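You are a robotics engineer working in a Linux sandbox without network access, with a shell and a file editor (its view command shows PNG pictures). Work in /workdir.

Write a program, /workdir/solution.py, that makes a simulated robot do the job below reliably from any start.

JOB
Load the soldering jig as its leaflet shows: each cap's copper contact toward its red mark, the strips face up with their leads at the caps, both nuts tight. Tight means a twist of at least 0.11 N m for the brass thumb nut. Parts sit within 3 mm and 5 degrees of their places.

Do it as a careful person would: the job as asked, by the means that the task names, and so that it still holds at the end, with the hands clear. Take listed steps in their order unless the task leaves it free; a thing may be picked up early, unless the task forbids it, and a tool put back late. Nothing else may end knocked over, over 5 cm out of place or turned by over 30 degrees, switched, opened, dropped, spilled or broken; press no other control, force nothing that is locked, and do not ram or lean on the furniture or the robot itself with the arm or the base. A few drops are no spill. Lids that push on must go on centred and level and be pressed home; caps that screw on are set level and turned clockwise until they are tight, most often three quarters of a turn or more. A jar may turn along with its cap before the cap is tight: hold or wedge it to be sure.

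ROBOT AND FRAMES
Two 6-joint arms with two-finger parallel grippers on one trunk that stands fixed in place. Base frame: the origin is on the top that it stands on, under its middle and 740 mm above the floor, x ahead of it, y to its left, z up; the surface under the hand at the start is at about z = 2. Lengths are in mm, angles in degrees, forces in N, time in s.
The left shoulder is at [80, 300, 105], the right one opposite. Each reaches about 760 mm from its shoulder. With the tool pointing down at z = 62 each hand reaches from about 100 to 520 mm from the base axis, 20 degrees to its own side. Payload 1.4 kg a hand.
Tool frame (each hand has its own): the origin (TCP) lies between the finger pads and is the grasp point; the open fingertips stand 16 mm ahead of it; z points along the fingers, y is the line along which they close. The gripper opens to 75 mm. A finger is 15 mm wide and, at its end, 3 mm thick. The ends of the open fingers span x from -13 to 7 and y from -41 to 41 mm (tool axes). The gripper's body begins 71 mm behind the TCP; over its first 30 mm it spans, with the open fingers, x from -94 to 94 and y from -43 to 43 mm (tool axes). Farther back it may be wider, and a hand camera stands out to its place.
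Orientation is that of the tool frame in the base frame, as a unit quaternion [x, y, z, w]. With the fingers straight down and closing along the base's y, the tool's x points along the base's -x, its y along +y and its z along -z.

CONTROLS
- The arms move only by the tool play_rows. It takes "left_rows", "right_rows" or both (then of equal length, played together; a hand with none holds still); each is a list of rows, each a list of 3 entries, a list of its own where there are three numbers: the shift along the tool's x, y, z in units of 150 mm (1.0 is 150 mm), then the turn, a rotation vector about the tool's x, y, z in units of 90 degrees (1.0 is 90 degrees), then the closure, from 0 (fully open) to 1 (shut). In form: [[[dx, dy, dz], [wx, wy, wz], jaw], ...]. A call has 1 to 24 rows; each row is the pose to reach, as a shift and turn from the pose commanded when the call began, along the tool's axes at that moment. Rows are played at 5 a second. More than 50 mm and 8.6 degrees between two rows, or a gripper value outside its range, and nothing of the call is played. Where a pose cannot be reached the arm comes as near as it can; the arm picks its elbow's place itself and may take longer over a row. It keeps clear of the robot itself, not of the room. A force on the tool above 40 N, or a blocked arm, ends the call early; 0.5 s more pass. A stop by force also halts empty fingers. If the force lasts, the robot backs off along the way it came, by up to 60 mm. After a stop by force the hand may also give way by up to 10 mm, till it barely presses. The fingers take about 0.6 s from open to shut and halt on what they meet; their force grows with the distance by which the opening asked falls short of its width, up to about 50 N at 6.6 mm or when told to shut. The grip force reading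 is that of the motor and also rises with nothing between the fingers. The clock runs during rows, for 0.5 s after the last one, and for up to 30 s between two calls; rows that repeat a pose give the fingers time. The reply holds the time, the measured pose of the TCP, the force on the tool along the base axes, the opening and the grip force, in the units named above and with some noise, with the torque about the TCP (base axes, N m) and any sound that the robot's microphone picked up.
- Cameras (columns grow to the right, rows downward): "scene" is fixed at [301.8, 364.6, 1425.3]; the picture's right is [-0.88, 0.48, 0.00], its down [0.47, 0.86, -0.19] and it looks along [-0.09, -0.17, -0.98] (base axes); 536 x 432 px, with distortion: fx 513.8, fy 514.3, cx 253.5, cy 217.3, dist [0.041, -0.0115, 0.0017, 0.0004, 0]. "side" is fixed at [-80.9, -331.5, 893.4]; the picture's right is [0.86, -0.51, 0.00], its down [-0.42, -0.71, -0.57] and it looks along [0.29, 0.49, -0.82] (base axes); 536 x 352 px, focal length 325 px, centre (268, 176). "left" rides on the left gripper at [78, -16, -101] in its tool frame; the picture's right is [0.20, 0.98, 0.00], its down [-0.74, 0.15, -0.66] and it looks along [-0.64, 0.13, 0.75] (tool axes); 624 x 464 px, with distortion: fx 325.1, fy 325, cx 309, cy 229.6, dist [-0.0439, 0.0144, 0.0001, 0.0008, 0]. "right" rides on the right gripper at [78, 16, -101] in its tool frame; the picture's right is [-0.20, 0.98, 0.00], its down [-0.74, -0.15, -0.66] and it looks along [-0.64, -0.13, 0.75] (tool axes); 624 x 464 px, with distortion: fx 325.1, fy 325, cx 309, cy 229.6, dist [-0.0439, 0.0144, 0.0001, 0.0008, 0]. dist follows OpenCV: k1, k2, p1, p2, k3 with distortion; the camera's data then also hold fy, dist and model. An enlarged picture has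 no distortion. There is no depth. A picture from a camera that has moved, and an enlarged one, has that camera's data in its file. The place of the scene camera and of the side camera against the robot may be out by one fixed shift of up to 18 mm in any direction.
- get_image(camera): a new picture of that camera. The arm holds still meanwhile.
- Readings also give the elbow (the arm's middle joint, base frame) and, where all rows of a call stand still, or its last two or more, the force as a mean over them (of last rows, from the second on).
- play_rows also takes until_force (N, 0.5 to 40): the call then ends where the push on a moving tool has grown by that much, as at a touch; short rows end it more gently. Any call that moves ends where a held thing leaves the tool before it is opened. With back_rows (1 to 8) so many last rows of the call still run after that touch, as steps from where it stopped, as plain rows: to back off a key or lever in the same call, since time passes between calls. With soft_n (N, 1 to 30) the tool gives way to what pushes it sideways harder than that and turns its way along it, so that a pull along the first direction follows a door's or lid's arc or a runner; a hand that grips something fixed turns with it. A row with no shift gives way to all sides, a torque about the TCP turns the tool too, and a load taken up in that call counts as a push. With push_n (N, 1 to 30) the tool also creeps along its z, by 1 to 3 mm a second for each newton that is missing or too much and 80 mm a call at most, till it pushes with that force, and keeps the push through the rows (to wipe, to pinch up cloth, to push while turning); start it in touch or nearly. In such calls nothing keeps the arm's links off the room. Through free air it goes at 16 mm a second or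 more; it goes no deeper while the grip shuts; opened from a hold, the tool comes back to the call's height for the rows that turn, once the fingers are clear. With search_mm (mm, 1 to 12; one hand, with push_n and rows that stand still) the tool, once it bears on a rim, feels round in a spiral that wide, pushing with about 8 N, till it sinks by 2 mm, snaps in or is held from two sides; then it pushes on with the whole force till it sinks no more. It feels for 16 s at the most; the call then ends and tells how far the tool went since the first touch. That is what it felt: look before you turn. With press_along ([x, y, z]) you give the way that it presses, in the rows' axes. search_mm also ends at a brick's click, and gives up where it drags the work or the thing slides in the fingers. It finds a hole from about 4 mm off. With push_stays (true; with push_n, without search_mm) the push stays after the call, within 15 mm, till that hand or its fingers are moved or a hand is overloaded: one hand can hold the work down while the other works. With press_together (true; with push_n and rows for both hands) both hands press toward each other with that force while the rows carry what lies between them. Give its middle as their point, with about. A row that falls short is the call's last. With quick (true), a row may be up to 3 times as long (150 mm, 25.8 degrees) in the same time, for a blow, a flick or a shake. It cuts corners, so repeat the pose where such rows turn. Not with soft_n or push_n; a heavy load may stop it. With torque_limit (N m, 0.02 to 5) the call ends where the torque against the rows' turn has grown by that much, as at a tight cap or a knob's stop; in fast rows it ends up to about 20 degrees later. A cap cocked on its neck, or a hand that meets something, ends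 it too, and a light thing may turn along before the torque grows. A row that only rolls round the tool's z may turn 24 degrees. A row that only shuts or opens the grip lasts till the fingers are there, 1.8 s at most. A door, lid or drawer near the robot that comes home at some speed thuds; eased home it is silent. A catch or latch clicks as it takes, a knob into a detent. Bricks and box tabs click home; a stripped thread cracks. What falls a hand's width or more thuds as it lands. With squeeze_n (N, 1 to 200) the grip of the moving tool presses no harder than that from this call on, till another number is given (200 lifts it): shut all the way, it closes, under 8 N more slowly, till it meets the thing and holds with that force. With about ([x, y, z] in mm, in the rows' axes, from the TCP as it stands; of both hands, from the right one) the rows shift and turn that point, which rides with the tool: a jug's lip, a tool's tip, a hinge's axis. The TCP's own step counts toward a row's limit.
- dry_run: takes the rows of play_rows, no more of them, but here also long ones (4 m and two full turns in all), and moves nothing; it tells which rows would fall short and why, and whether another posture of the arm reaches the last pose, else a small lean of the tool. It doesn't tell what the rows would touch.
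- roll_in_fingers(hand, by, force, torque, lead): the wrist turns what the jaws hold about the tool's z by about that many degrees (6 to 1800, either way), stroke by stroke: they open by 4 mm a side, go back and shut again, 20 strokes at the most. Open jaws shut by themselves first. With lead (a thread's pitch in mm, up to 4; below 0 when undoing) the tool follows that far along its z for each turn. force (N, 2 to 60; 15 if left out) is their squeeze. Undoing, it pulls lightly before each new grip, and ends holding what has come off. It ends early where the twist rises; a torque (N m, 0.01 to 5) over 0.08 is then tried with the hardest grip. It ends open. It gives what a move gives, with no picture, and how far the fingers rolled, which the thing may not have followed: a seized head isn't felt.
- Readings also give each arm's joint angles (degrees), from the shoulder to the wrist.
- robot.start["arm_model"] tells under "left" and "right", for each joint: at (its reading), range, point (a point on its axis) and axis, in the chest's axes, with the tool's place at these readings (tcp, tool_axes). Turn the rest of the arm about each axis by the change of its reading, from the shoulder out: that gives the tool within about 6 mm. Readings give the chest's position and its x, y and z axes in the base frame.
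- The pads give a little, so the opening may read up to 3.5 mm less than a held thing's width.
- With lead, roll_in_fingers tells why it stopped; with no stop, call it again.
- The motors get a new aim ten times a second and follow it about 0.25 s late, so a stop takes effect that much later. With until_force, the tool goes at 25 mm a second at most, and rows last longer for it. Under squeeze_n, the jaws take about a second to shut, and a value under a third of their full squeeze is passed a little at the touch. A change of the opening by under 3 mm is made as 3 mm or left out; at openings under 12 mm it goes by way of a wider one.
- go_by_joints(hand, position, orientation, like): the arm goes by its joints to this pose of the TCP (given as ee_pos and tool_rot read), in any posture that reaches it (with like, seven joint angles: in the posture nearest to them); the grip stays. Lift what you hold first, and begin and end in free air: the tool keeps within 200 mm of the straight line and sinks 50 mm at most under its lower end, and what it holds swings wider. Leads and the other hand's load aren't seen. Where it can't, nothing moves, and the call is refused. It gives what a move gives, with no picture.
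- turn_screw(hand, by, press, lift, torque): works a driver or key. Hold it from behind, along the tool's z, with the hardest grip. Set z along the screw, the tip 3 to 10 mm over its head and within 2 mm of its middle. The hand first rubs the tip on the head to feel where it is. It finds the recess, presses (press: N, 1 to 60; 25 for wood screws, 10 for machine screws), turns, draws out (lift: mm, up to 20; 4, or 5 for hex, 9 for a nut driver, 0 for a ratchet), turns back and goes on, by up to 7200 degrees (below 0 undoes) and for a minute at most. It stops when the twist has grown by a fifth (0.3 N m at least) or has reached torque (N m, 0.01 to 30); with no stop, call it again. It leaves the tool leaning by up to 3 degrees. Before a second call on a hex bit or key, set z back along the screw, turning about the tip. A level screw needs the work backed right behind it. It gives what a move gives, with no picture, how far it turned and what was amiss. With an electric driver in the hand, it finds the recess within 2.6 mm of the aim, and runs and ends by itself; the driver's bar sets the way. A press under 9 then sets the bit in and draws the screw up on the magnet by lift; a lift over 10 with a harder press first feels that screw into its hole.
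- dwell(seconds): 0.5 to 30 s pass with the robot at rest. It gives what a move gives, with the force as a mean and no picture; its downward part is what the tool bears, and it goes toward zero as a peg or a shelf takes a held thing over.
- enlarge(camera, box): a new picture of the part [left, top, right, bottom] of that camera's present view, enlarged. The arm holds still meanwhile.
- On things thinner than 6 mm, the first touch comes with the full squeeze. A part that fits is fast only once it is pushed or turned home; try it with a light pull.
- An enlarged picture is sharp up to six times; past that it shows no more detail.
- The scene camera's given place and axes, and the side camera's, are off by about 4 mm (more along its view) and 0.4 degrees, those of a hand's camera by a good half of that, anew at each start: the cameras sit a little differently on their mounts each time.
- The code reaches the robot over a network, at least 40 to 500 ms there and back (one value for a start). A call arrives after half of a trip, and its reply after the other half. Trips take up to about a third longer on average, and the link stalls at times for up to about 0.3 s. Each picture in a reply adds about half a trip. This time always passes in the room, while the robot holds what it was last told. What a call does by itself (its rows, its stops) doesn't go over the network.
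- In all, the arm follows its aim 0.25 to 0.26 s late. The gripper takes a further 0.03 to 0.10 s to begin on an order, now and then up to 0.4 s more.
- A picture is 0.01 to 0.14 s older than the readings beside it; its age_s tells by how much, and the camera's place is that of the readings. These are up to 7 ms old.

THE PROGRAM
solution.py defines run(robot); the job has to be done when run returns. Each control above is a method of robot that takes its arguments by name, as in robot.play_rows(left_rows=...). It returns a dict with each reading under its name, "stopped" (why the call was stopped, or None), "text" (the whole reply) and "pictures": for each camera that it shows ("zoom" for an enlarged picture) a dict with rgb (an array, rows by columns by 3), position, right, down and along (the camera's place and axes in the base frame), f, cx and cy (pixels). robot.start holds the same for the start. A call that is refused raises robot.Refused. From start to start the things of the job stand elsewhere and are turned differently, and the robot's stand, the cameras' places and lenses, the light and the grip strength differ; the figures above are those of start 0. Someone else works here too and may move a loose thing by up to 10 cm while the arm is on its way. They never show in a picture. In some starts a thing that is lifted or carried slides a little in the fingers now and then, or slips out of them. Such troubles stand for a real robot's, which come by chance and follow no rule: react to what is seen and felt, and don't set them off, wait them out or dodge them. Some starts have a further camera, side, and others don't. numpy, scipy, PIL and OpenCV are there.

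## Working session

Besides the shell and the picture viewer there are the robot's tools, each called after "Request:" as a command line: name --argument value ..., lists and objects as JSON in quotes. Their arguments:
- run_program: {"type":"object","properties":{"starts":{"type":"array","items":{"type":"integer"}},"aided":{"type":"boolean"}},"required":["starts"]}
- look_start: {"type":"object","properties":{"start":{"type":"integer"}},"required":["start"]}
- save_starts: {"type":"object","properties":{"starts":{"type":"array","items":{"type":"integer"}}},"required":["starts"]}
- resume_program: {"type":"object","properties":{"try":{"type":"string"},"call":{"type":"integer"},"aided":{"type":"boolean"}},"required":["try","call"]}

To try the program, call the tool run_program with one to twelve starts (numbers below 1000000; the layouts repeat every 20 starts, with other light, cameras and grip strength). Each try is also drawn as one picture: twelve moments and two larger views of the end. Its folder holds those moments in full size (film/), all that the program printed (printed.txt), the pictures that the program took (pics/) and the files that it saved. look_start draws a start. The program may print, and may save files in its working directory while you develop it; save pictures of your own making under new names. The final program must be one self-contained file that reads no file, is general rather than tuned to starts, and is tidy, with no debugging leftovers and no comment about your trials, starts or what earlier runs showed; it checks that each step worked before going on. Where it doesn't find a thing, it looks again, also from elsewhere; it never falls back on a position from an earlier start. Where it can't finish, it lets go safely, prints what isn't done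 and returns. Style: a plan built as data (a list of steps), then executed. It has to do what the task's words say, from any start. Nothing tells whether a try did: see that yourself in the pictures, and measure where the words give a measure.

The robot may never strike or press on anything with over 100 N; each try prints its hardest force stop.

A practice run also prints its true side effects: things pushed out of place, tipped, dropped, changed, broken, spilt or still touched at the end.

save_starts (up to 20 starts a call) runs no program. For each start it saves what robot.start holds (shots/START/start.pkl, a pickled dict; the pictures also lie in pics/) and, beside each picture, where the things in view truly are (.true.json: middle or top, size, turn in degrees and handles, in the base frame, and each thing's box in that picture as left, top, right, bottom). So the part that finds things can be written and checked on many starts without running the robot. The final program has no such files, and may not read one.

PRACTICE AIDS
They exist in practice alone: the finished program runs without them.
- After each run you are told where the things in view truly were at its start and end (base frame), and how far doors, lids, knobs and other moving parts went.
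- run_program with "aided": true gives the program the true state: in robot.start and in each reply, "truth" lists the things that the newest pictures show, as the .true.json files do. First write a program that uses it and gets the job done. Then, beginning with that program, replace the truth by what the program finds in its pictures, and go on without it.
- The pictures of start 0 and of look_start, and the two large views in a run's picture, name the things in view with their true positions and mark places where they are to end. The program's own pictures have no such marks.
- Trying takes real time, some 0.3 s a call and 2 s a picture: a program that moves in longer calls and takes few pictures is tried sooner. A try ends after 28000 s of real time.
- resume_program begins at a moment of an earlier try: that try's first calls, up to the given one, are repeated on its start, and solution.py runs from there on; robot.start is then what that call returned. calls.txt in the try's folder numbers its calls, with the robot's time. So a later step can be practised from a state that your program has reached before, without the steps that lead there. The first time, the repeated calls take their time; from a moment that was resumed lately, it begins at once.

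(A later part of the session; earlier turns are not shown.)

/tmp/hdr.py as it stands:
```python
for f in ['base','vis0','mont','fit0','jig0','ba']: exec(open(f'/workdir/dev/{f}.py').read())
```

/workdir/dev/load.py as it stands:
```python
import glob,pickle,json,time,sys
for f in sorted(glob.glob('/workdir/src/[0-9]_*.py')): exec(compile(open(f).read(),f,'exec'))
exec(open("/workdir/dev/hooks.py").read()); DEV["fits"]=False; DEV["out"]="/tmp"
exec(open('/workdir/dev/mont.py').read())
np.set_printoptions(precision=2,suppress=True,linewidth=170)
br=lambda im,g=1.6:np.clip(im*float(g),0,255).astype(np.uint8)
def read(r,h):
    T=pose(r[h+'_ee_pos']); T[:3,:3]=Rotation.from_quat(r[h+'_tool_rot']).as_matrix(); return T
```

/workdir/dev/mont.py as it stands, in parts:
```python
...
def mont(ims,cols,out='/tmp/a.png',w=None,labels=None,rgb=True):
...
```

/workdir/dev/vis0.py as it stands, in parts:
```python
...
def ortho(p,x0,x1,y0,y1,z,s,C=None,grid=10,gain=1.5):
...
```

Request:
run_program --starts '[0,1,2,3,4,5,6,7,8,9]'

```text
start 0: the program ran to its end; ended at 13 s after 19 calls; force stops 0; side effects: none; picture: runs/009_start0/film.png
truly, at the start (base frame, mm): blue switch cap middle [200.0, 445.0, 8.0], turned -156.0 degrees; short led strip middle [259.0, -114.0, 27.0], turned 180.0 degrees; blue switch cap middle [201.0, 519.0, 8.0], turned 29.0 degrees; short led strip middle [259.0, -145.0, 27.0], turned 180.0 degrees; blue switch cap middle [279.0, 451.0, 8.0], turned 150.0 degrees; short led strip middle [259.0, -176.0, 27.0], turned 180.0 degrees; blue switch cap middle [296.0, 547.0, 8.0], turned 127.0 degrees; short led strip middle [259.0, -207.0, 27.0], turned 180.0 degrees; blue switch cap middle [503.0, 451.0, 8.0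], turned 47.0 degrees; short led strip middle [259.0, -238.0, 27.0], turned 180.0 degrees; keeper plate middle [350.0, 346.0, 13.0], turned -3.0 degrees; pressure bar middle [158.0, -35.0, 9.0], turned -88.0 degrees; brass thumb nut middle [367.0, -42.0, 9.0], turned -167.0 degrees; brass thumb nut middle [430.0, -183.0, 9.0], turned 161.0 degrees; scrap tray middle [265.0, -420.0, 16.0], turned -87.0 degrees; jig leaflet middle [546.0, 74.0, 135.0], turned -86.0 degrees
truly, at the end (base frame, mm): blue switch cap middle [200.0, 445.0, 8.0], turned -156.0 degrees; short led strip middle [259.0, -114.0, 27.0], turned 180.0 degrees; blue switch cap middle [201.0, 519.0, 8.0], turned 29.0 degrees; short led strip middle [259.0, -145.0, 27.0], turned 180.0 degrees; blue switch cap middle [279.0, 451.0, 8.0], turned 150.0 degrees; short led strip middle [259.0, -176.0, 27.0], turned 180.0 degrees; blue switch cap middle [296.0, 547.0, 8.0], turned 127.0 degrees; short led strip middle [259.0, -207.0, 27.0], turned 180.0 degrees; blue switch cap middle [503.0, 451.0, 8.0], turned 47.0 degrees; short led strip middle [259.0, -238.0, 27.0], turned 180.0 degrees; keeper plate middle [350.0, 346.0, 13.0], turned -3.0 degrees; pressure bar middle [158.0, -35.0, 9.0], turned -88.0 degrees; brass thumb nut middle [367.0, -42.0, 9.0], turned -167.0 degrees; brass thumb nut middle [430.0, -183.0, 9.0], turned 161.0 degrees; reflector middle [275.0, -580.0, 144.0], turned -90.0 degrees; lens bezel middle [275.0, -580.0, 142.0], turned -90.0 degrees
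[2    3] left [array([ -0.23,  -5.99, 105.49,  80.5 ,   0.  ,   0.  ]), array([105.  ,  -5.99, 105.49,  80.5 ,   0.  ,   0.  ])] [104.97  -5.68 105.05  80.74   0.34   0.59] [ 0.02 -0.25  0.35 -0.1  -0.14 -0.24]
[4    4] fingertips left [-0.64  1.65  2.96] 0.62
[6    7] right [array([  0.32,  -5.99, 105.49,  80.5 ,  -0.  ,  -0.  ]), array([-105.  ,   -5.99,  105.49,   80.5 ,   -0.  ,   -0.  ])] [-105.22   -6.13  105.64   80.63   -0.18    0.14] [ 0.18  0.11 -0.12 -0.05  0.07 -0.06]
[8   10] fingertips right [-0.03  0.96 -1.06] 0.68

start 1: the program ran to its end; ended at 13 s after 19 calls; force stops 0; side effects: none; picture: runs/009_start1/film.png
truly, at the start (base frame, mm): blue switch cap middle [248.0, 337.0, 8.0], turned -152.0 degrees; short led strip middle [309.0, -264.0, 27.0], turned 180.0 degrees; blue switch cap middle [262.0, 408.0, 8.0], turned 165.0 degrees; short led strip middle [309.0, -295.0, 27.0], turned 180.0 degrees; blue switch cap middle [325.0, 324.0, 8.0], turned 164.0 degrees; short led strip middle [309.0, -326.0, 27.0], turned 180.0 degrees; blue switch cap middle [394.0, 413.0, 8.0], turned 33.0 degrees; short led strip middle [309.0, -357.0, 27.0], turned 180.0 degrees; blue switch cap middle [429.0, 287.0, 8.0], turned -92.0 degrees; short led strip middle [309.0, -388.0, 27.0], turned 180.0 degrees; keeper plate middle [365.0, 205.0, 13.0], turned 0.0 degrees; pressure bar middle [374.0, -186.0, 9.0], turned 0.0 degrees; brass thumb nut middle [451.0, -259.0, 9.0], turned -111.0 degrees; brass thumb nut middle [535.0, -280.0, 9.0], turned -147.0 degrees; scrap tray middle [315.0, -570.0, 16.0], turned -87.0 degrees; carton of jig spares middle [580.0, 580.0, 50.0], turned -87.0 degrees
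truly, at the end (base frame, mm): blue switch cap middle [248.0, 337.0, 8.0], turned -152.0 degrees; short led strip middle [309.0, -264.0, 27.0], turned 180.0 degrees; blue switch cap middle [262.0, 408.0, 8.0], turned 165.0 degrees; short led strip middle [309.0, -295.0, 27.0], turned 180.0 degrees; blue switch cap middle [325.0, 324.0, 8.0], turned 164.0 degrees; short led strip middle [309.0, -326.0, 27.0], turned 180.0 degrees; blue switch cap middle [394.0, 413.0, 8.0], turned 33.0 degrees; short led strip middle [309.0, -357.0, 27.0], turned 180.0 degrees; blue switch cap middle [429.0, 287.0, 8.0], turned -92.0 degrees; short led strip middle [309.0, -388.0, 27.0], turned 180.0 degrees; keeper plate middle [365.0, 205.0, 13.0], turned 0.0 degrees; pressure bar middle [374.0, -186.0, 9.0], turned 0.0 degrees; brass thumb nut middle [451.0, -259.0, 9.0], turned -111.0 degrees; brass thumb nut middle [535.0, -280.0, 9.0], turned -147.0 degrees; scrap tray middle [315.0, -570.0, 16.0], turned -87.0 degrees; reflector middle [325.0, -730.0, 144.0], turned -90.0 degrees
[2    3] left [array([ -0.26,  -5.99, 105.49,  80.5 ,   0.  ,   0.  ]), array([105.  ,  -5.99, 105.49,  80.5 ,   0.  ,   0.  ])] [105.13  -5.78 105.06  80.49   0.46   0.33] [-0.1  -0.16  0.34  0.   -0.18 -0.13]
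[4    5] fingertips left [ 2.62 -0.56 -0.05] 0.76
[6    7] right [array([  0.27,  -5.99, 105.49,  80.5 ,  -0.  ,  -0.  ]), array([-105.  ,   -5.99,  105.49,   80.5 ,   -0.  ,   -0.  ])] [-105.35   -5.59  105.42   80.12   -0.32   -0.4 ] [ 0.28 -0.32  0.06  0.15  0.13  0.16]
[8   11] fingertips right [ 2.95 -0.35  1.89] 0.21

start 2: the program ran to its end; ended at 18 s after 19 calls; force stops 0; side effects: none; picture: runs/009_start2/film.png
truly, at the start (base frame, mm): blue switch cap middle [198.0, 478.0, 8.0], turned -90.0 degrees; short led strip middle [309.0, -64.0, 27.0], turned 180.0 degrees; blue switch cap middle [193.0, 611.0, 8.0], turned -39.0 degrees; short led strip middle [309.0, -95.0, 27.0], turned 180.0 degrees; blue switch cap middle [393.0, 508.0, 8.0], turned -172.0 degrees; short led strip middle [309.0, -126.0, 27.0], turned 180.0 degrees; blue switch cap middle [271.0, 588.0, 8.0], turned 13.0 degrees; short led strip middle [309.0, -157.0, 27.0], turned 180.0 degrees; blue switch cap middle [561.0, 498.0, 8.0], turned -151.0 degrees; short led strip middle [309.0, -188.0, 27.0], turned 180.0 degrees; keeper plate middle [384.0, 418.0, 13.0], turned 0.0 degrees; pressure bar middle [291.0, -233.0, 9.0], turned -1.0 degrees; brass thumb nut middle [470.0, -136.0, 9.0], turned 91.0 degrees; brass thumb nut middle [553.0, -162.0, 9.0], turned -32.0 degrees; scrap tray middle [315.0, -370.0, 16.0], turned -87.0 degrees; reflector middle [325.0, -530.0, 144.0], turned -90.0 degrees
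truly, at the end (base frame, mm): blue switch cap middle [198.0, 478.0, 8.0], turned -90.0 degrees; short led strip middle [309.0, -64.0, 27.0], turned 180.0 degrees; blue switch cap middle [193.0, 611.0, 8.0], turned -39.0 degrees; short led strip middle [309.0, -95.0, 27.0], turned 180.0 degrees; blue switch cap middle [393.0, 508.0, 8.0], turned -172.0 degrees; short led strip middle [309.0, -126.0, 27.0], turned 180.0 degrees; blue switch cap middle [271.0, 588.0, 8.0], turned 13.0 degrees; short led strip middle [309.0, -157.0, 27.0], turned 180.0 degrees; blue switch cap middle [561.0, 498.0, 8.0], turned -151.0 degrees; short led strip middle [309.0, -188.0, 27.0], turned 180.0 degrees; keeper plate middle [384.0, 418.0, 13.0], turned 0.0 degrees; pressure bar middle [291.0, -233.0, 9.0], turned -1.0 degrees; brass thumb nut middle [470.0, -136.0, 9.0], turned 91.0 degrees; brass thumb nut middle [553.0, -162.0, 9.0], turned -32.0 degrees; reflector middle [325.0, -530.0, 144.0], turned -90.0 degrees; lens bezel middle [325.0, -530.0, 142.0], turned -90.0 degrees
[2    3] left [array([ -0.25,  -5.99, 105.49,  80.5 ,   0.  ,   0.  ]), array([105.  ,  -5.99, 105.49,  80.5 ,   0.  ,   0.  ])] [105.01  -6.23 105.68  80.77   0.27   0.06] [-0.01  0.2  -0.15 -0.11 -0.11 -0.02]
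[4    5] fingertips left [-0.6   1.17  1.69] 0.47
[6    8] right [array([  0.22,  -5.99, 105.49,  80.5 ,   0.  ,   0.  ]), array([-105.  ,   -5.99,  105.49,   80.5 ,   -0.  ,   -0.  ])] [-105.5    -6.04  105.48   80.38   -0.14   -0.06] [0.4  0.04 0.01 0.05 0.06 0.02]
[8    9] fingertips right [-1.53 -0.33 -0.02] 0.74

start 3: the program ran to its end; ended at 12 s after 19 calls; force stops 0; side effects: none; picture: runs/009_start3/film.png
truly, at the start (base frame, mm): blue switch cap middle [240.0, 440.0, 8.0], turned -150.0 degrees; short led strip middle [309.0, -114.0, 27.0], turned 180.0 degrees; blue switch cap middle [278.0, 514.0, 8.0], turned 16.0 degrees; short led strip middle [309.0, -145.0, 27.0], turned 180.0 degrees; blue switch cap middle [322.0, 444.0, 8.0], turned 162.0 degrees; short led strip middle [309.0, -176.0, 27.0], turned 180.0 degrees; blue switch cap middle [503.0, 479.0, 8.0], turned -12.0 degrees; short led strip middle [309.0, -207.0, 27.0], turned 180.0 degrees; blue switch cap middle [422.0, 484.0, 8.0], turned 124.0 degrees; short led strip middle [309.0, -238.0, 27.0], turned 180.0 degrees; keeper plate middle [367.0, 345.0, 13.0], turned -7.0 degrees; pressure bar middle [363.0, -52.0, 9.0], turned 0.0 degrees; brass thumb nut middle [434.0, -156.0, 9.0], turned 177.0 degrees; brass thumb nut middle [545.0, -273.0, 9.0], turned -76.0 degrees; scrap tray middle [315.0, -420.0, 16.0], turned -87.0 degrees; reflector middle [325.0, -580.0, 144.0], turned -90.0 degrees
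truly, at the end (base frame, mm): blue switch cap middle [240.0, 440.0, 8.0], turned -150.0 degrees; short led strip middle [309.0, -114.0, 27.0], turned 180.0 degrees; blue switch cap middle [278.0, 514.0, 8.0], turned 16.0 degrees; short led strip middle [309.0, -145.0, 27.0], turned 180.0 degrees; blue switch cap middle [322.0, 444.0, 8.0], turned 162.0 degrees; short led strip middle [309.0, -176.0, 27.0], turned 180.0 degrees; blue switch cap middle [503.0, 479.0, 8.0], turned -12.0 degrees; short led strip middle [309.0, -207.0, 27.0], turned 180.0 degrees; blue switch cap middle [422.0, 484.0, 8.0], turned 124.0 degrees; short led strip middle [309.0, -238.0, 27.0], turned 180.0 degrees; keeper plate middle [367.0, 345.0, 13.0], turned -7.0 degrees; pressure bar middle [363.0, -52.0, 9.0], turned 0.0 degrees; brass thumb nut middle [434.0, -156.0, 9.0], turned 177.0 degrees; brass thumb nut middle [545.0, -273.0, 9.0], turned -76.0 degrees; reflector middle [325.0, -580.0, 144.0], turned -90.0 degrees; lens bezel middle [325.0, -580.0, 142.0], turned -90.0 degrees
[2    3] left [array([ 45.97,  -5.99, 105.49,  80.5 ,   0.  ,  -0.  ]), array([105.  ,  -5.99, 105.49,  80.5 ,   0.  ,   0.  ])] [104.76  -6.14 105.28  80.6    0.05   0.06] [ 0.19  0.12  0.17 -0.08 -0.02 -0.05]
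[4    4] fingertips left [-0.72  1.91 -0.96] 0.7
[6    7] right [array([  0.26,  -5.99, 105.49,  80.5 ,  -0.  ,  -0.  ]), array([-105.  ,   -5.99,  105.49,   80.5 ,   -0.  ,   -0.  ])] [-105.45   -6.09  105.72   80.16   -0.3    -0.34] [ 0.36  0.08 -0.19  0.14  0.12  0.14]
[8    8] fingertips right [ 1.16  0.87 -1.3 ] 0.73

start 4: the program ran to its end; ended at 16 s after 19 calls; force stops 0; side effects: none; picture: runs/009_start4/film.png
truly, at the start (base frame, mm): blue switch cap middle [198.0, 437.0, 8.0], turned -154.0 degrees; short led strip middle [259.0, -114.0, 27.0], turned 180.0 degrees; blue switch cap middle [145.0, 517.0, 8.0], turned 65.0 degrees; short led strip middle [259.0, -145.0, 27.0], turned 180.0 degrees; blue switch cap middle [274.0, 424.0, 8.0], turned 169.0 degrees; short led strip middle [259.0, -176.0, 27.0], turned 180.0 degrees; blue switch cap middle [247.0, 519.0, 8.0], turned -129.0 degrees; short led strip middle [259.0, -207.0, 27.0], turned 180.0 degrees; blue switch cap middle [369.0, 440.0, 8.0], turned 121.0 degrees; short led strip middle [259.0, -238.0, 27.0], turned 180.0 degrees; keeper plate middle [315.0, 355.0, 13.0], turned 0.0 degrees; pressure bar middle [311.0, -39.0, 9.0], turned -1.0 degrees; brass thumb nut middle [382.0, -164.0, 9.0], turned 109.0 degrees; brass thumb nut middle [446.0, -117.0, 9.0], turned -19.0 degrees; scrap tray middle [265.0, -420.0, 16.0], turned -87.0 degrees; jig leaflet middle [584.0, 140.0, 135.0], turned -90.0 degrees
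truly, at the end (base frame, mm): blue switch cap middle [198.0, 437.0, 8.0], turned -154.0 degrees; short led strip middle [259.0, -114.0, 27.0], turned 180.0 degrees; blue switch cap middle [145.0, 517.0, 8.0], turned 65.0 degrees; short led strip middle [259.0, -145.0, 27.0], turned 180.0 degrees; blue switch cap middle [274.0, 424.0, 8.0], turned 169.0 degrees; short led strip middle [259.0, -176.0, 27.0], turned 180.0 degrees; blue switch cap middle [247.0, 519.0, 8.0], turned -129.0 degrees; short led strip middle [259.0, -207.0, 27.0], turned 180.0 degrees; blue switch cap middle [369.0, 440.0, 8.0], turned 121.0 degrees; short led strip middle [259.0, -238.0, 27.0], turned 180.0 degrees; keeper plate middle [315.0, 355.0, 13.0], turned 0.0 degrees; pressure bar middle [311.0, -39.0, 9.0], turned -1.0 degrees; brass thumb nut middle [382.0, -164.0, 9.0], turned 109.0 degrees; brass thumb nut middle [446.0, -117.0, 9.0], turned -19.0 degrees; reflector middle [275.0, -580.0, 144.0], turned -90.0 degrees; lens bezel middle [275.0, -580.0, 142.0], turned -90.0 degrees
[2    3] left [array([ -0.35,  -5.99, 105.49,  80.5 ,  -0.  ,  -0.  ]), array([105.  ,  -5.99, 105.49,  80.5 ,   0.  ,   0.  ])] [105.11  -6.11 106.01  80.24   0.18   0.41] [-0.09  0.09 -0.41  0.1  -0.07 -0.16]
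[4    5] fingertips left [ 3.34 -0.71  0.5 ] 0.79
[6    8] right [array([  0.29,  -5.99, 105.49,  80.5 ,  -0.  ,  -0.  ]), array([-105.  ,   -5.99,  105.49,   80.5 ,   -0.  ,   -0.  ])] [-104.75   -6.    105.45   80.67   -0.34    0.04] [-0.2   0.01  0.03 -0.07  0.14 -0.02]
[8    9] fingertips right [-0.74 -1.95  2.18] 0.83

start 5: the program ran to its end; ended at 14 s after 19 calls; force stops 0; side effects: none; picture: runs/009_start5/film.png
truly, at the start (base frame, mm): blue switch cap middle [236.0, 286.0, 8.0], turned 116.0 degrees; short led strip middle [310.0, -264.0, 27.0], turned 180.0 degrees; blue switch cap middle [192.0, 379.0, 8.0], turned -113.0 degrees; short led strip middle [310.0, -295.0, 27.0], turned 180.0 degrees; blue switch cap middle [363.0, 301.0, 8.0], turned 178.0 degrees; short led strip middle [310.0, -326.0, 27.0], turned 180.0 degrees; blue switch cap middle [277.0, 392.0, 8.0], turned 67.0 degrees; short led strip middle [310.0, -357.0, 27.0], turned 180.0 degrees; blue switch cap middle [449.0, 329.0, 8.0], turned -77.0 degrees; short led strip middle [310.0, -388.0, 27.0], turned 180.0 degrees; keeper plate middle [365.0, 205.0, 13.0], turned 0.0 degrees; pressure bar middle [346.0, -202.0, 9.0], turned 8.0 degrees; brass thumb nut middle [498.0, -279.0, 9.0], turned 81.0 degrees; brass thumb nut middle [599.0, -342.0, 9.0], turned 120.0 degrees; scrap tray middle [315.0, -570.0, 16.0], turned -87.0 degrees; carton of jig spares middle [580.0, 580.0, 50.0], turned -87.0 degrees
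truly, at the end (base frame, mm): blue switch cap middle [236.0, 286.0, 8.0], turned 116.0 degrees; short led strip middle [310.0, -264.0, 27.0], turned 180.0 degrees; blue switch cap middle [192.0, 379.0, 8.0], turned -113.0 degrees; short led strip middle [310.0, -295.0, 27.0], turned 180.0 degrees; blue switch cap middle [363.0, 301.0, 8.0], turned 178.0 degrees; short led strip middle [310.0, -326.0, 27.0], turned 180.0 degrees; blue switch cap middle [277.0, 392.0, 8.0], turned 67.0 degrees; short led strip middle [310.0, -357.0, 27.0], turned 180.0 degrees; blue switch cap middle [449.0, 329.0, 8.0], turned -77.0 degrees; short led strip middle [310.0, -388.0, 27.0], turned 180.0 degrees; keeper plate middle [365.0, 205.0, 13.0], turned 0.0 degrees; pressure bar middle [346.0, -202.0, 9.0], turned 8.0 degrees; brass thumb nut middle [498.0, -279.0, 9.0], turned 81.0 degrees; brass thumb nut middle [599.0, -342.0, 9.0], turned 120.0 degrees; scrap tray middle [315.0, -570.0, 16.0], turned -87.0 degrees; reflector middle [325.0, -730.0, 144.0], turned -90.0 degrees
[2    3] left [array([ -0.26,  -5.99, 105.49,  80.5 ,  -0.  ,  -0.  ]), array([105.  ,  -5.99, 105.49,  80.5 ,   0.  ,   0.  ])] [104.76  -5.78 105.33  80.44   0.16   0.47] [ 0.2  -0.16  0.13  0.03 -0.06 -0.19]
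[4    4] fingertips left [-1.45 -0.16 -2.43] 0.77
[6    7] right [array([  0.24,  -5.99, 105.49,  80.5 ,  -0.  ,  -0.  ]), array([-105.  ,   -5.99,  105.49,   80.5 ,   -0.  ,   -0.  ])] [-105.11   -6.08  105.74   79.98   -0.28    0.16] [ 0.09  0.08 -0.2   0.21  0.11 -0.06]
[8    9] fingertips right [-1.52 -0.25  1.46] 0.73

start 6: the program ran to its end; ended at 21 s after 19 calls; force stops 0; side effects: none; picture: runs/009_start6/film.png
truly, at the start (base frame, mm): blue switch cap middle [195.0, 521.0, 8.0], turned -130.0 degrees; short led strip middle [309.0, -64.0, 27.0], turned 180.0 degrees; blue switch cap middle [270.0, 558.0, 8.0], turned 145.0 degrees; short led strip middle [309.0, -95.0, 27.0], turned 180.0 degrees; blue switch cap middle [357.0, 487.0, 8.0], turned 169.0 degrees; short led strip middle [309.0, -126.0, 27.0], turned 180.0 degrees; blue switch cap middle [452.0, 609.0, 8.0], turned -10.0 degrees; short led strip middle [309.0, -157.0, 27.0], turned 180.0 degrees; blue switch cap middle [443.0, 489.0, 8.0], turned -13.0 degrees; short led strip middle [309.0, -188.0, 27.0], turned 180.0 degrees; keeper plate middle [365.0, 405.0, 13.0], turned 0.0 degrees; pressure bar middle [232.0, 7.0, 9.0], turned -4.0 degrees; brass thumb nut middle [437.0, -34.0, 9.0], turned -17.0 degrees; brass thumb nut middle [451.0, -180.0, 9.0], turned -50.0 degrees; scrap tray middle [315.0, -370.0, 16.0], turned -87.0 degrees; jig leaflet middle [634.0, 204.0, 135.0], turned -89.0 degrees
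truly, at the end (base frame, mm): blue switch cap middle [195.0, 521.0, 8.0], turned -130.0 degrees; short led strip middle [309.0, -64.0, 27.0], turned 180.0 degrees; blue switch cap middle [270.0, 558.0, 8.0], turned 145.0 degrees; short led strip middle [309.0, -95.0, 27.0], turned 180.0 degrees; blue switch cap middle [357.0, 487.0, 8.0], turned 169.0 degrees; short led strip middle [309.0, -126.0, 27.0], turned 180.0 degrees; blue switch cap middle [452.0, 609.0, 8.0], turned -10.0 degrees; short led strip middle [309.0, -157.0, 27.0], turned 180.0 degrees; blue switch cap middle [443.0, 489.0, 8.0], turned -13.0 degrees; short led strip middle [309.0, -188.0, 27.0], turned 180.0 degrees; keeper plate middle [365.0, 405.0, 13.0], turned 0.0 degrees; pressure bar middle [232.0, 7.0, 9.0], turned -4.0 degrees; brass thumb nut middle [437.0, -34.0, 9.0], turned -17.0 degrees; brass thumb nut middle [451.0, -180.0, 9.0], turned -50.0 degrees; reflector middle [325.0, -530.0, 144.0], turned -90.0 degrees; lens bezel middle [325.0, -530.0, 142.0], turned -90.0 degrees
[2    3] left [array([ -0.33,  -5.99, 105.49,  80.5 ,  -0.  ,  -0.  ]), array([105.  ,  -5.99, 105.49,  80.5 ,   0.  ,   0.  ])] [104.89  -6.24 105.75  80.45   0.32  -0.06] [ 0.09  0.2  -0.21  0.02 -0.13  0.02]
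[4    5] fingertips left [ 0.05  2.8  -2.02] 0.77
[6    8] right [array([  0.31,  -5.99, 105.49,  80.5 ,  -0.  ,  -0.  ]), array([-105.  ,   -5.99,  105.49,   80.5 ,   -0.  ,   -0.  ])] [-105.07   -6.22  105.89   80.4    -0.09    0.04] [ 0.06  0.19 -0.32  0.04  0.04 -0.02]
[8    9] fingertips right [ 2.46 -2.24 -0.98] 0.7

start 7: the program ran to its end; ended at 15 s after 19 calls; force stops 0; side effects: none; picture: runs/009_start7/film.png
truly, at the start (base frame, mm): blue switch cap middle [251.0, 300.0, 8.0], turned -176.0 degrees; short led strip middle [309.0, -264.0, 27.0], turned 180.0 degrees; blue switch cap middle [202.0, 372.0, 8.0], turned -77.0 degrees; short led strip middle [309.0, -295.0, 27.0], turned 180.0 degrees; blue switch cap middle [317.0, 316.0, 8.0], turned 180.0 degrees; short led strip middle [309.0, -326.0, 27.0], turned 180.0 degrees; blue switch cap middle [324.0, 400.0, 8.0], turned -89.0 degrees; short led strip middle [309.0, -357.0, 27.0], turned 180.0 degrees; blue switch cap middle [396.0, 316.0, 8.0], turned -40.0 degrees; short led strip middle [309.0, -388.0, 27.0], turned 180.0 degrees; keeper plate middle [359.0, 202.0, 13.0], turned 1.0 degrees; pressure bar middle [361.0, -186.0, 9.0], turned -2.0 degrees; brass thumb nut middle [560.0, -246.0, 9.0], turned 58.0 degrees; brass thumb nut middle [576.0, -361.0, 9.0], turned -82.0 degrees; scrap tray middle [315.0, -570.0, 16.0], turned -87.0 degrees; carton of jig spares middle [580.0, 580.0, 50.0], turned -87.0 degrees
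truly, at the end (base frame, mm): blue switch cap middle [251.0, 300.0, 8.0], turned -176.0 degrees; short led strip middle [309.0, -264.0, 27.0], turned 180.0 degrees; blue switch cap middle [202.0, 372.0, 8.0], turned -77.0 degrees; short led strip middle [309.0, -295.0, 27.0], turned 180.0 degrees; blue switch cap middle [317.0, 316.0, 8.0], turned 180.0 degrees; short led strip middle [309.0, -326.0, 27.0], turned 180.0 degrees; blue switch cap middle [324.0, 400.0, 8.0], turned -89.0 degrees; short led strip middle [309.0, -357.0, 27.0], turned 180.0 degrees; blue switch cap middle [396.0, 316.0, 8.0], turned -40.0 degrees; short led strip middle [309.0, -388.0, 27.0], turned 180.0 degrees; keeper plate middle [359.0, 202.0, 13.0], turned 1.0 degrees; pressure bar middle [361.0, -186.0, 9.0], turned -2.0 degrees; brass thumb nut middle [560.0, -246.0, 9.0], turned 58.0 degrees; brass thumb nut middle [576.0, -361.0, 9.0], turned -82.0 degrees; scrap tray middle [315.0, -570.0, 16.0], turned -87.0 degrees; lens bezel middle [325.0, -730.0, 142.0], turned -90.0 degrees
[2    3] left [array([ -0.3 ,  -5.99, 105.49,  80.5 ,   0.  ,   0.  ]), array([105.  ,  -5.99, 105.49,  80.5 ,   0.  ,   0.  ])] [104.81  -6.24 105.8   80.56   0.34  -0.47] [ 0.15  0.2  -0.25 -0.02 -0.14  0.19]
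[4    5] fingertips left [-2.27  1.08 -0.37] 0.41
[6    8] right [array([  0.32,  -5.99, 105.49,  80.5 ,   0.  ,   0.  ]), array([-105.  ,   -5.99,  105.49,   80.5 ,   -0.  ,   -0.  ])] [-105.07   -6.12  105.69   80.62   -0.43    0.21] [ 0.06  0.11 -0.16 -0.05  0.17 -0.08]
[8    9] fingertips right [-1.27  1.2   0.84] 0.82

start 8: the program ran to its end; ended at 15 s after 19 calls; force stops 0; side effects: none; picture: runs/009_start8/film.png
truly, at the start (base frame, mm): blue switch cap middle [190.0, 440.0, 8.0], turned -150.0 degrees; short led strip middle [259.0, -114.0, 27.0], turned 180.0 degrees; blue switch cap middle [236.0, 514.0, 8.0], turned 150.0 degrees; short led strip middle [259.0, -145.0, 27.0], turned 180.0 degrees; blue switch cap middle [270.0, 438.0, 8.0], turned 170.0 degrees; short led strip middle [259.0, -176.0, 27.0], turned 180.0 degrees; blue switch cap middle [371.0, 442.0, 8.0], turned -75.0 degrees; short led strip middle [259.0, -207.0, 27.0], turned 180.0 degrees; blue switch cap middle [526.0, 436.0, 8.0], turned -106.0 degrees; short led strip middle [259.0, -238.0, 27.0], turned 180.0 degrees; keeper plate middle [310.0, 353.0, 13.0], turned -3.0 degrees; pressure bar middle [315.0, -58.0, 9.0], turned 0.0 degrees; brass thumb nut middle [409.0, -123.0, 9.0], turned -120.0 degrees; brass thumb nut middle [591.0, -219.0, 9.0], turned 164.0 degrees; scrap tray middle [265.0, -420.0, 16.0], turned -87.0 degrees; jig leaflet middle [579.0, 128.0, 135.0], turned -89.0 degrees
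truly, at the end (base frame, mm): blue switch cap middle [190.0, 440.0, 8.0], turned -150.0 degrees; short led strip middle [259.0, -114.0, 27.0], turned 180.0 degrees; blue switch cap middle [236.0, 514.0, 8.0], turned 150.0 degrees; short led strip middle [259.0, -145.0, 27.0], turned 180.0 degrees; blue switch cap middle [270.0, 438.0, 8.0], turned 170.0 degrees; short led strip middle [259.0, -176.0, 27.0], turned 180.0 degrees; blue switch cap middle [371.0, 442.0, 8.0], turned -75.0 degrees; short led strip middle [259.0, -207.0, 27.0], turned 180.0 degrees; blue switch cap middle [526.0, 436.0, 8.0], turned -106.0 degrees; short led strip middle [259.0, -238.0, 27.0], turned 180.0 degrees; keeper plate middle [310.0, 353.0, 13.0], turned -3.0 degrees; pressure bar middle [315.0, -58.0, 9.0], turned 0.0 degrees; brass thumb nut middle [409.0, -123.0, 9.0], turned -120.0 degrees; brass thumb nut middle [591.0, -219.0, 9.0], turned 164.0 degrees; reflector middle [275.0, -580.0, 144.0], turned -90.0 degrees; lens bezel middle [275.0, -580.0, 142.0], turned -90.0 degrees
[2    3] left [array([ -0.28,  -5.99, 105.49,  80.5 ,   0.  ,   0.  ]), array([105.  ,  -5.99, 105.49,  80.5 ,   0.  ,   0.  ])] [104.82  -5.92 105.35  80.53   0.32   0.28] [ 0.14 -0.05  0.11 -0.01 -0.13 -0.11]
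[4    4] fingertips left [ 0.05 -1.18  2.31] 0.42
[6    7] right [array([  0.26,  -5.99, 105.49,  80.5 ,   0.  ,   0.  ]), array([-105.  ,   -5.99,  105.49,   80.5 ,   -0.  ,   -0.  ])] [-105.24   -6.34  105.91   80.39   -0.32    0.13] [ 0.19  0.28 -0.33  0.04  0.13 -0.05]
[8   11] fingertips right [ 1.03 -0.02 -1.45] 0.79

start 9: the program ran to its end; ended at 14 s after 19 calls; force stops 0; side effects: none; picture: runs/009_start9/film.png
truly, at the start (base frame, mm): blue switch cap middle [252.0, 458.0, 8.0], turned -154.0 degrees; short led strip middle [309.0, -114.0, 27.0], turned 180.0 degrees; blue switch cap middle [306.0, 535.0, 8.0], turned -119.0 degrees; short led strip middle [309.0, -145.0, 27.0], turned 180.0 degrees; blue switch cap middle [349.0, 467.0, 8.0], turned 172.0 degrees; short led strip middle [309.0, -176.0, 27.0], turned 180.0 degrees; blue switch cap middle [480.0, 519.0, 8.0], turned 94.0 degrees; short led strip middle [309.0, -207.0, 27.0], turned 180.0 degrees; blue switch cap middle [453.0, 439.0, 8.0], turned -71.0 degrees; short led strip middle [309.0, -238.0, 27.0], turned 180.0 degrees; keeper plate middle [366.0, 356.0, 13.0], turned 4.0 degrees; pressure bar middle [371.0, -40.0, 9.0], turned 6.0 degrees; brass thumb nut middle [436.0, -201.0, 9.0], turned -8.0 degrees; brass thumb nut middle [497.0, -239.0, 9.0], turned 16.0 degrees; scrap tray middle [315.0, -420.0, 16.0], turned -87.0 degrees; flashlight middle [325.0, -580.0, 71.0], turned -90.0 degrees
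truly, at the end (base frame, mm): blue switch cap middle [252.0, 458.0, 8.0], turned -154.0 degrees; short led strip middle [309.0, -114.0, 27.0], turned 180.0 degrees; blue switch cap middle [306.0, 535.0, 8.0], turned -119.0 degrees; short led strip middle [309.0, -145.0, 27.0], turned 180.0 degrees; blue switch cap middle [349.0, 467.0, 8.0], turned 172.0 degrees; short led strip middle [309.0, -176.0, 27.0], turned 180.0 degrees; blue switch cap middle [480.0, 519.0, 8.0], turned 94.0 degrees; short led strip middle [309.0, -207.0, 27.0], turned 180.0 degrees; blue switch cap middle [453.0, 439.0, 8.0], turned -71.0 degrees; short led strip middle [309.0, -238.0, 27.0], turned 180.0 degrees; keeper plate middle [366.0, 356.0, 13.0], turned 4.0 degrees; pressure bar middle [371.0, -40.0, 9.0], turned 6.0 degrees; brass thumb nut middle [436.0, -201.0, 9.0], turned -8.0 degrees; brass thumb nut middle [497.0, -239.0, 9.0], turned 16.0 degrees; scrap tray middle [315.0, -420.0, 16.0], turned -87.0 degrees; flashlight middle [325.0, -580.0, 71.0], turned -90.0 degrees
[2    2] left [array([ 46.31,  -5.99, 105.49,  80.5 ,   0.  ,   0.  ]), array([105.  ,  -5.99, 105.49,  80.5 ,   0.  ,   0.  ])] [104.89  -6.33 105.94  80.61   0.11  -0.48] [ 0.09  0.27 -0.36 -0.09 -0.04  0.38]
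[4    4] fingertips left [-2.01  1.78 -1.08] 0.77
[6    6] right [array([  0.26,  -5.99, 105.49,  80.5 ,   0.  ,   0.  ]), array([-105.  ,   -5.99,  105.49,   80.5 ,   -0.  ,   -0.  ])] [-104.98   -5.88  105.43   80.41   -0.32   -0.03] [-0.01 -0.08  0.04  0.04  0.13  0.01]
[8    8] fingertips right [-1.4  -1.38  0.83] 0.83
```

```bash
cd /workdir; cat > /tmp/t.py <<'E'
exec(open('dev/load.py').read())
ims=[]
for s in (0,1,2,3,7,8):
    log=pickle.load(open(f'runs/009_start{s}/log.pkl','rb')); ims.append(br(log[9][2]['pictures']['scene']['rgb'],1.3))
for f in ['009_start1/fit_008','009_start2/fit_004','009_start7/fit_004','009_start8/fit_004','009_start4/fit_004','009_start9/fit_008']:
    g=glob.glob('runs/'+f+'*'); 
    if g: ims.append(cv2.imread(g[0])[:,:,::-1])
print(len(ims))
for s,i in ((1,8),(2,4),(7,4),(8,4),(4,4),(9,8)):
    log=pickle.load(open(f'runs/009_start{s}/log.pkl','rb')); ims.append(log[i][2]['pictures']['zoom']['rgb'])
mont(ims,4,w=480)
E
python3 /tmp/t.py
```

```text
6
```

View /tmp/a.png

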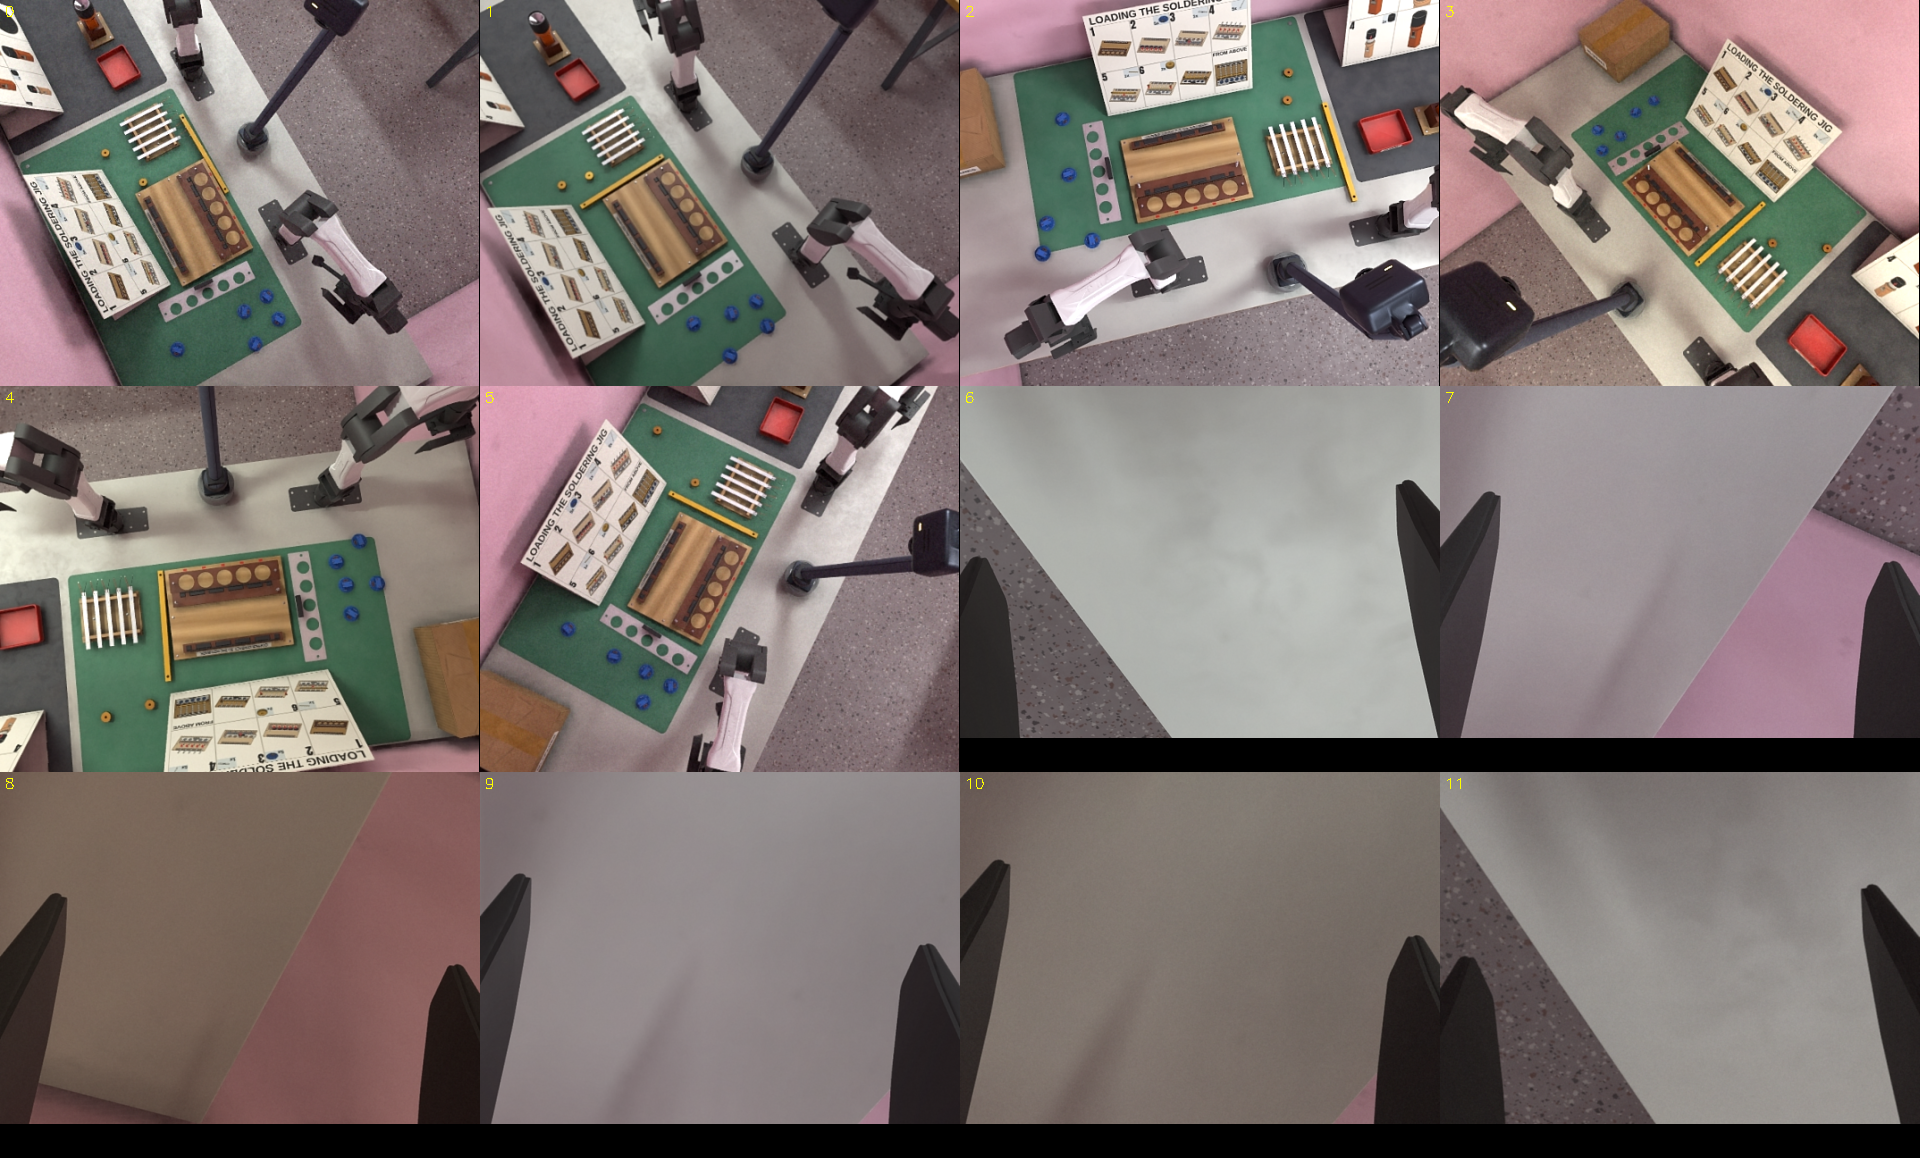

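```bash
cd /workdir; cat > /tmp/t.py <<'E'
exec(open('/tmp/hdr.py').read())
G,CAL=pickle.load(open('/tmp/G.pkl','rb'))
g=G['strip']; print(g[0].keys(), g[0]['pics'][0].keys())
a=[ortho(g[0]['pics'][0],200,420,-430,-220,z,3,grid=20,gain=1.2) for z in (24,8)]+[ortho(g[1]['pics'][0],200,420,-430,-220,8,3,grid=20,gain=1.2)]
mont(a,3)
E
python3 /tmp/t.py
```

```text
dict_keys(['h', 'r', 'pics']) dict_keys(['position', 'right', 'down', 'along', 'f', 'cx', 'cy', 'fy', 'dist', 'model', 'age_s', 'rgb'])
```

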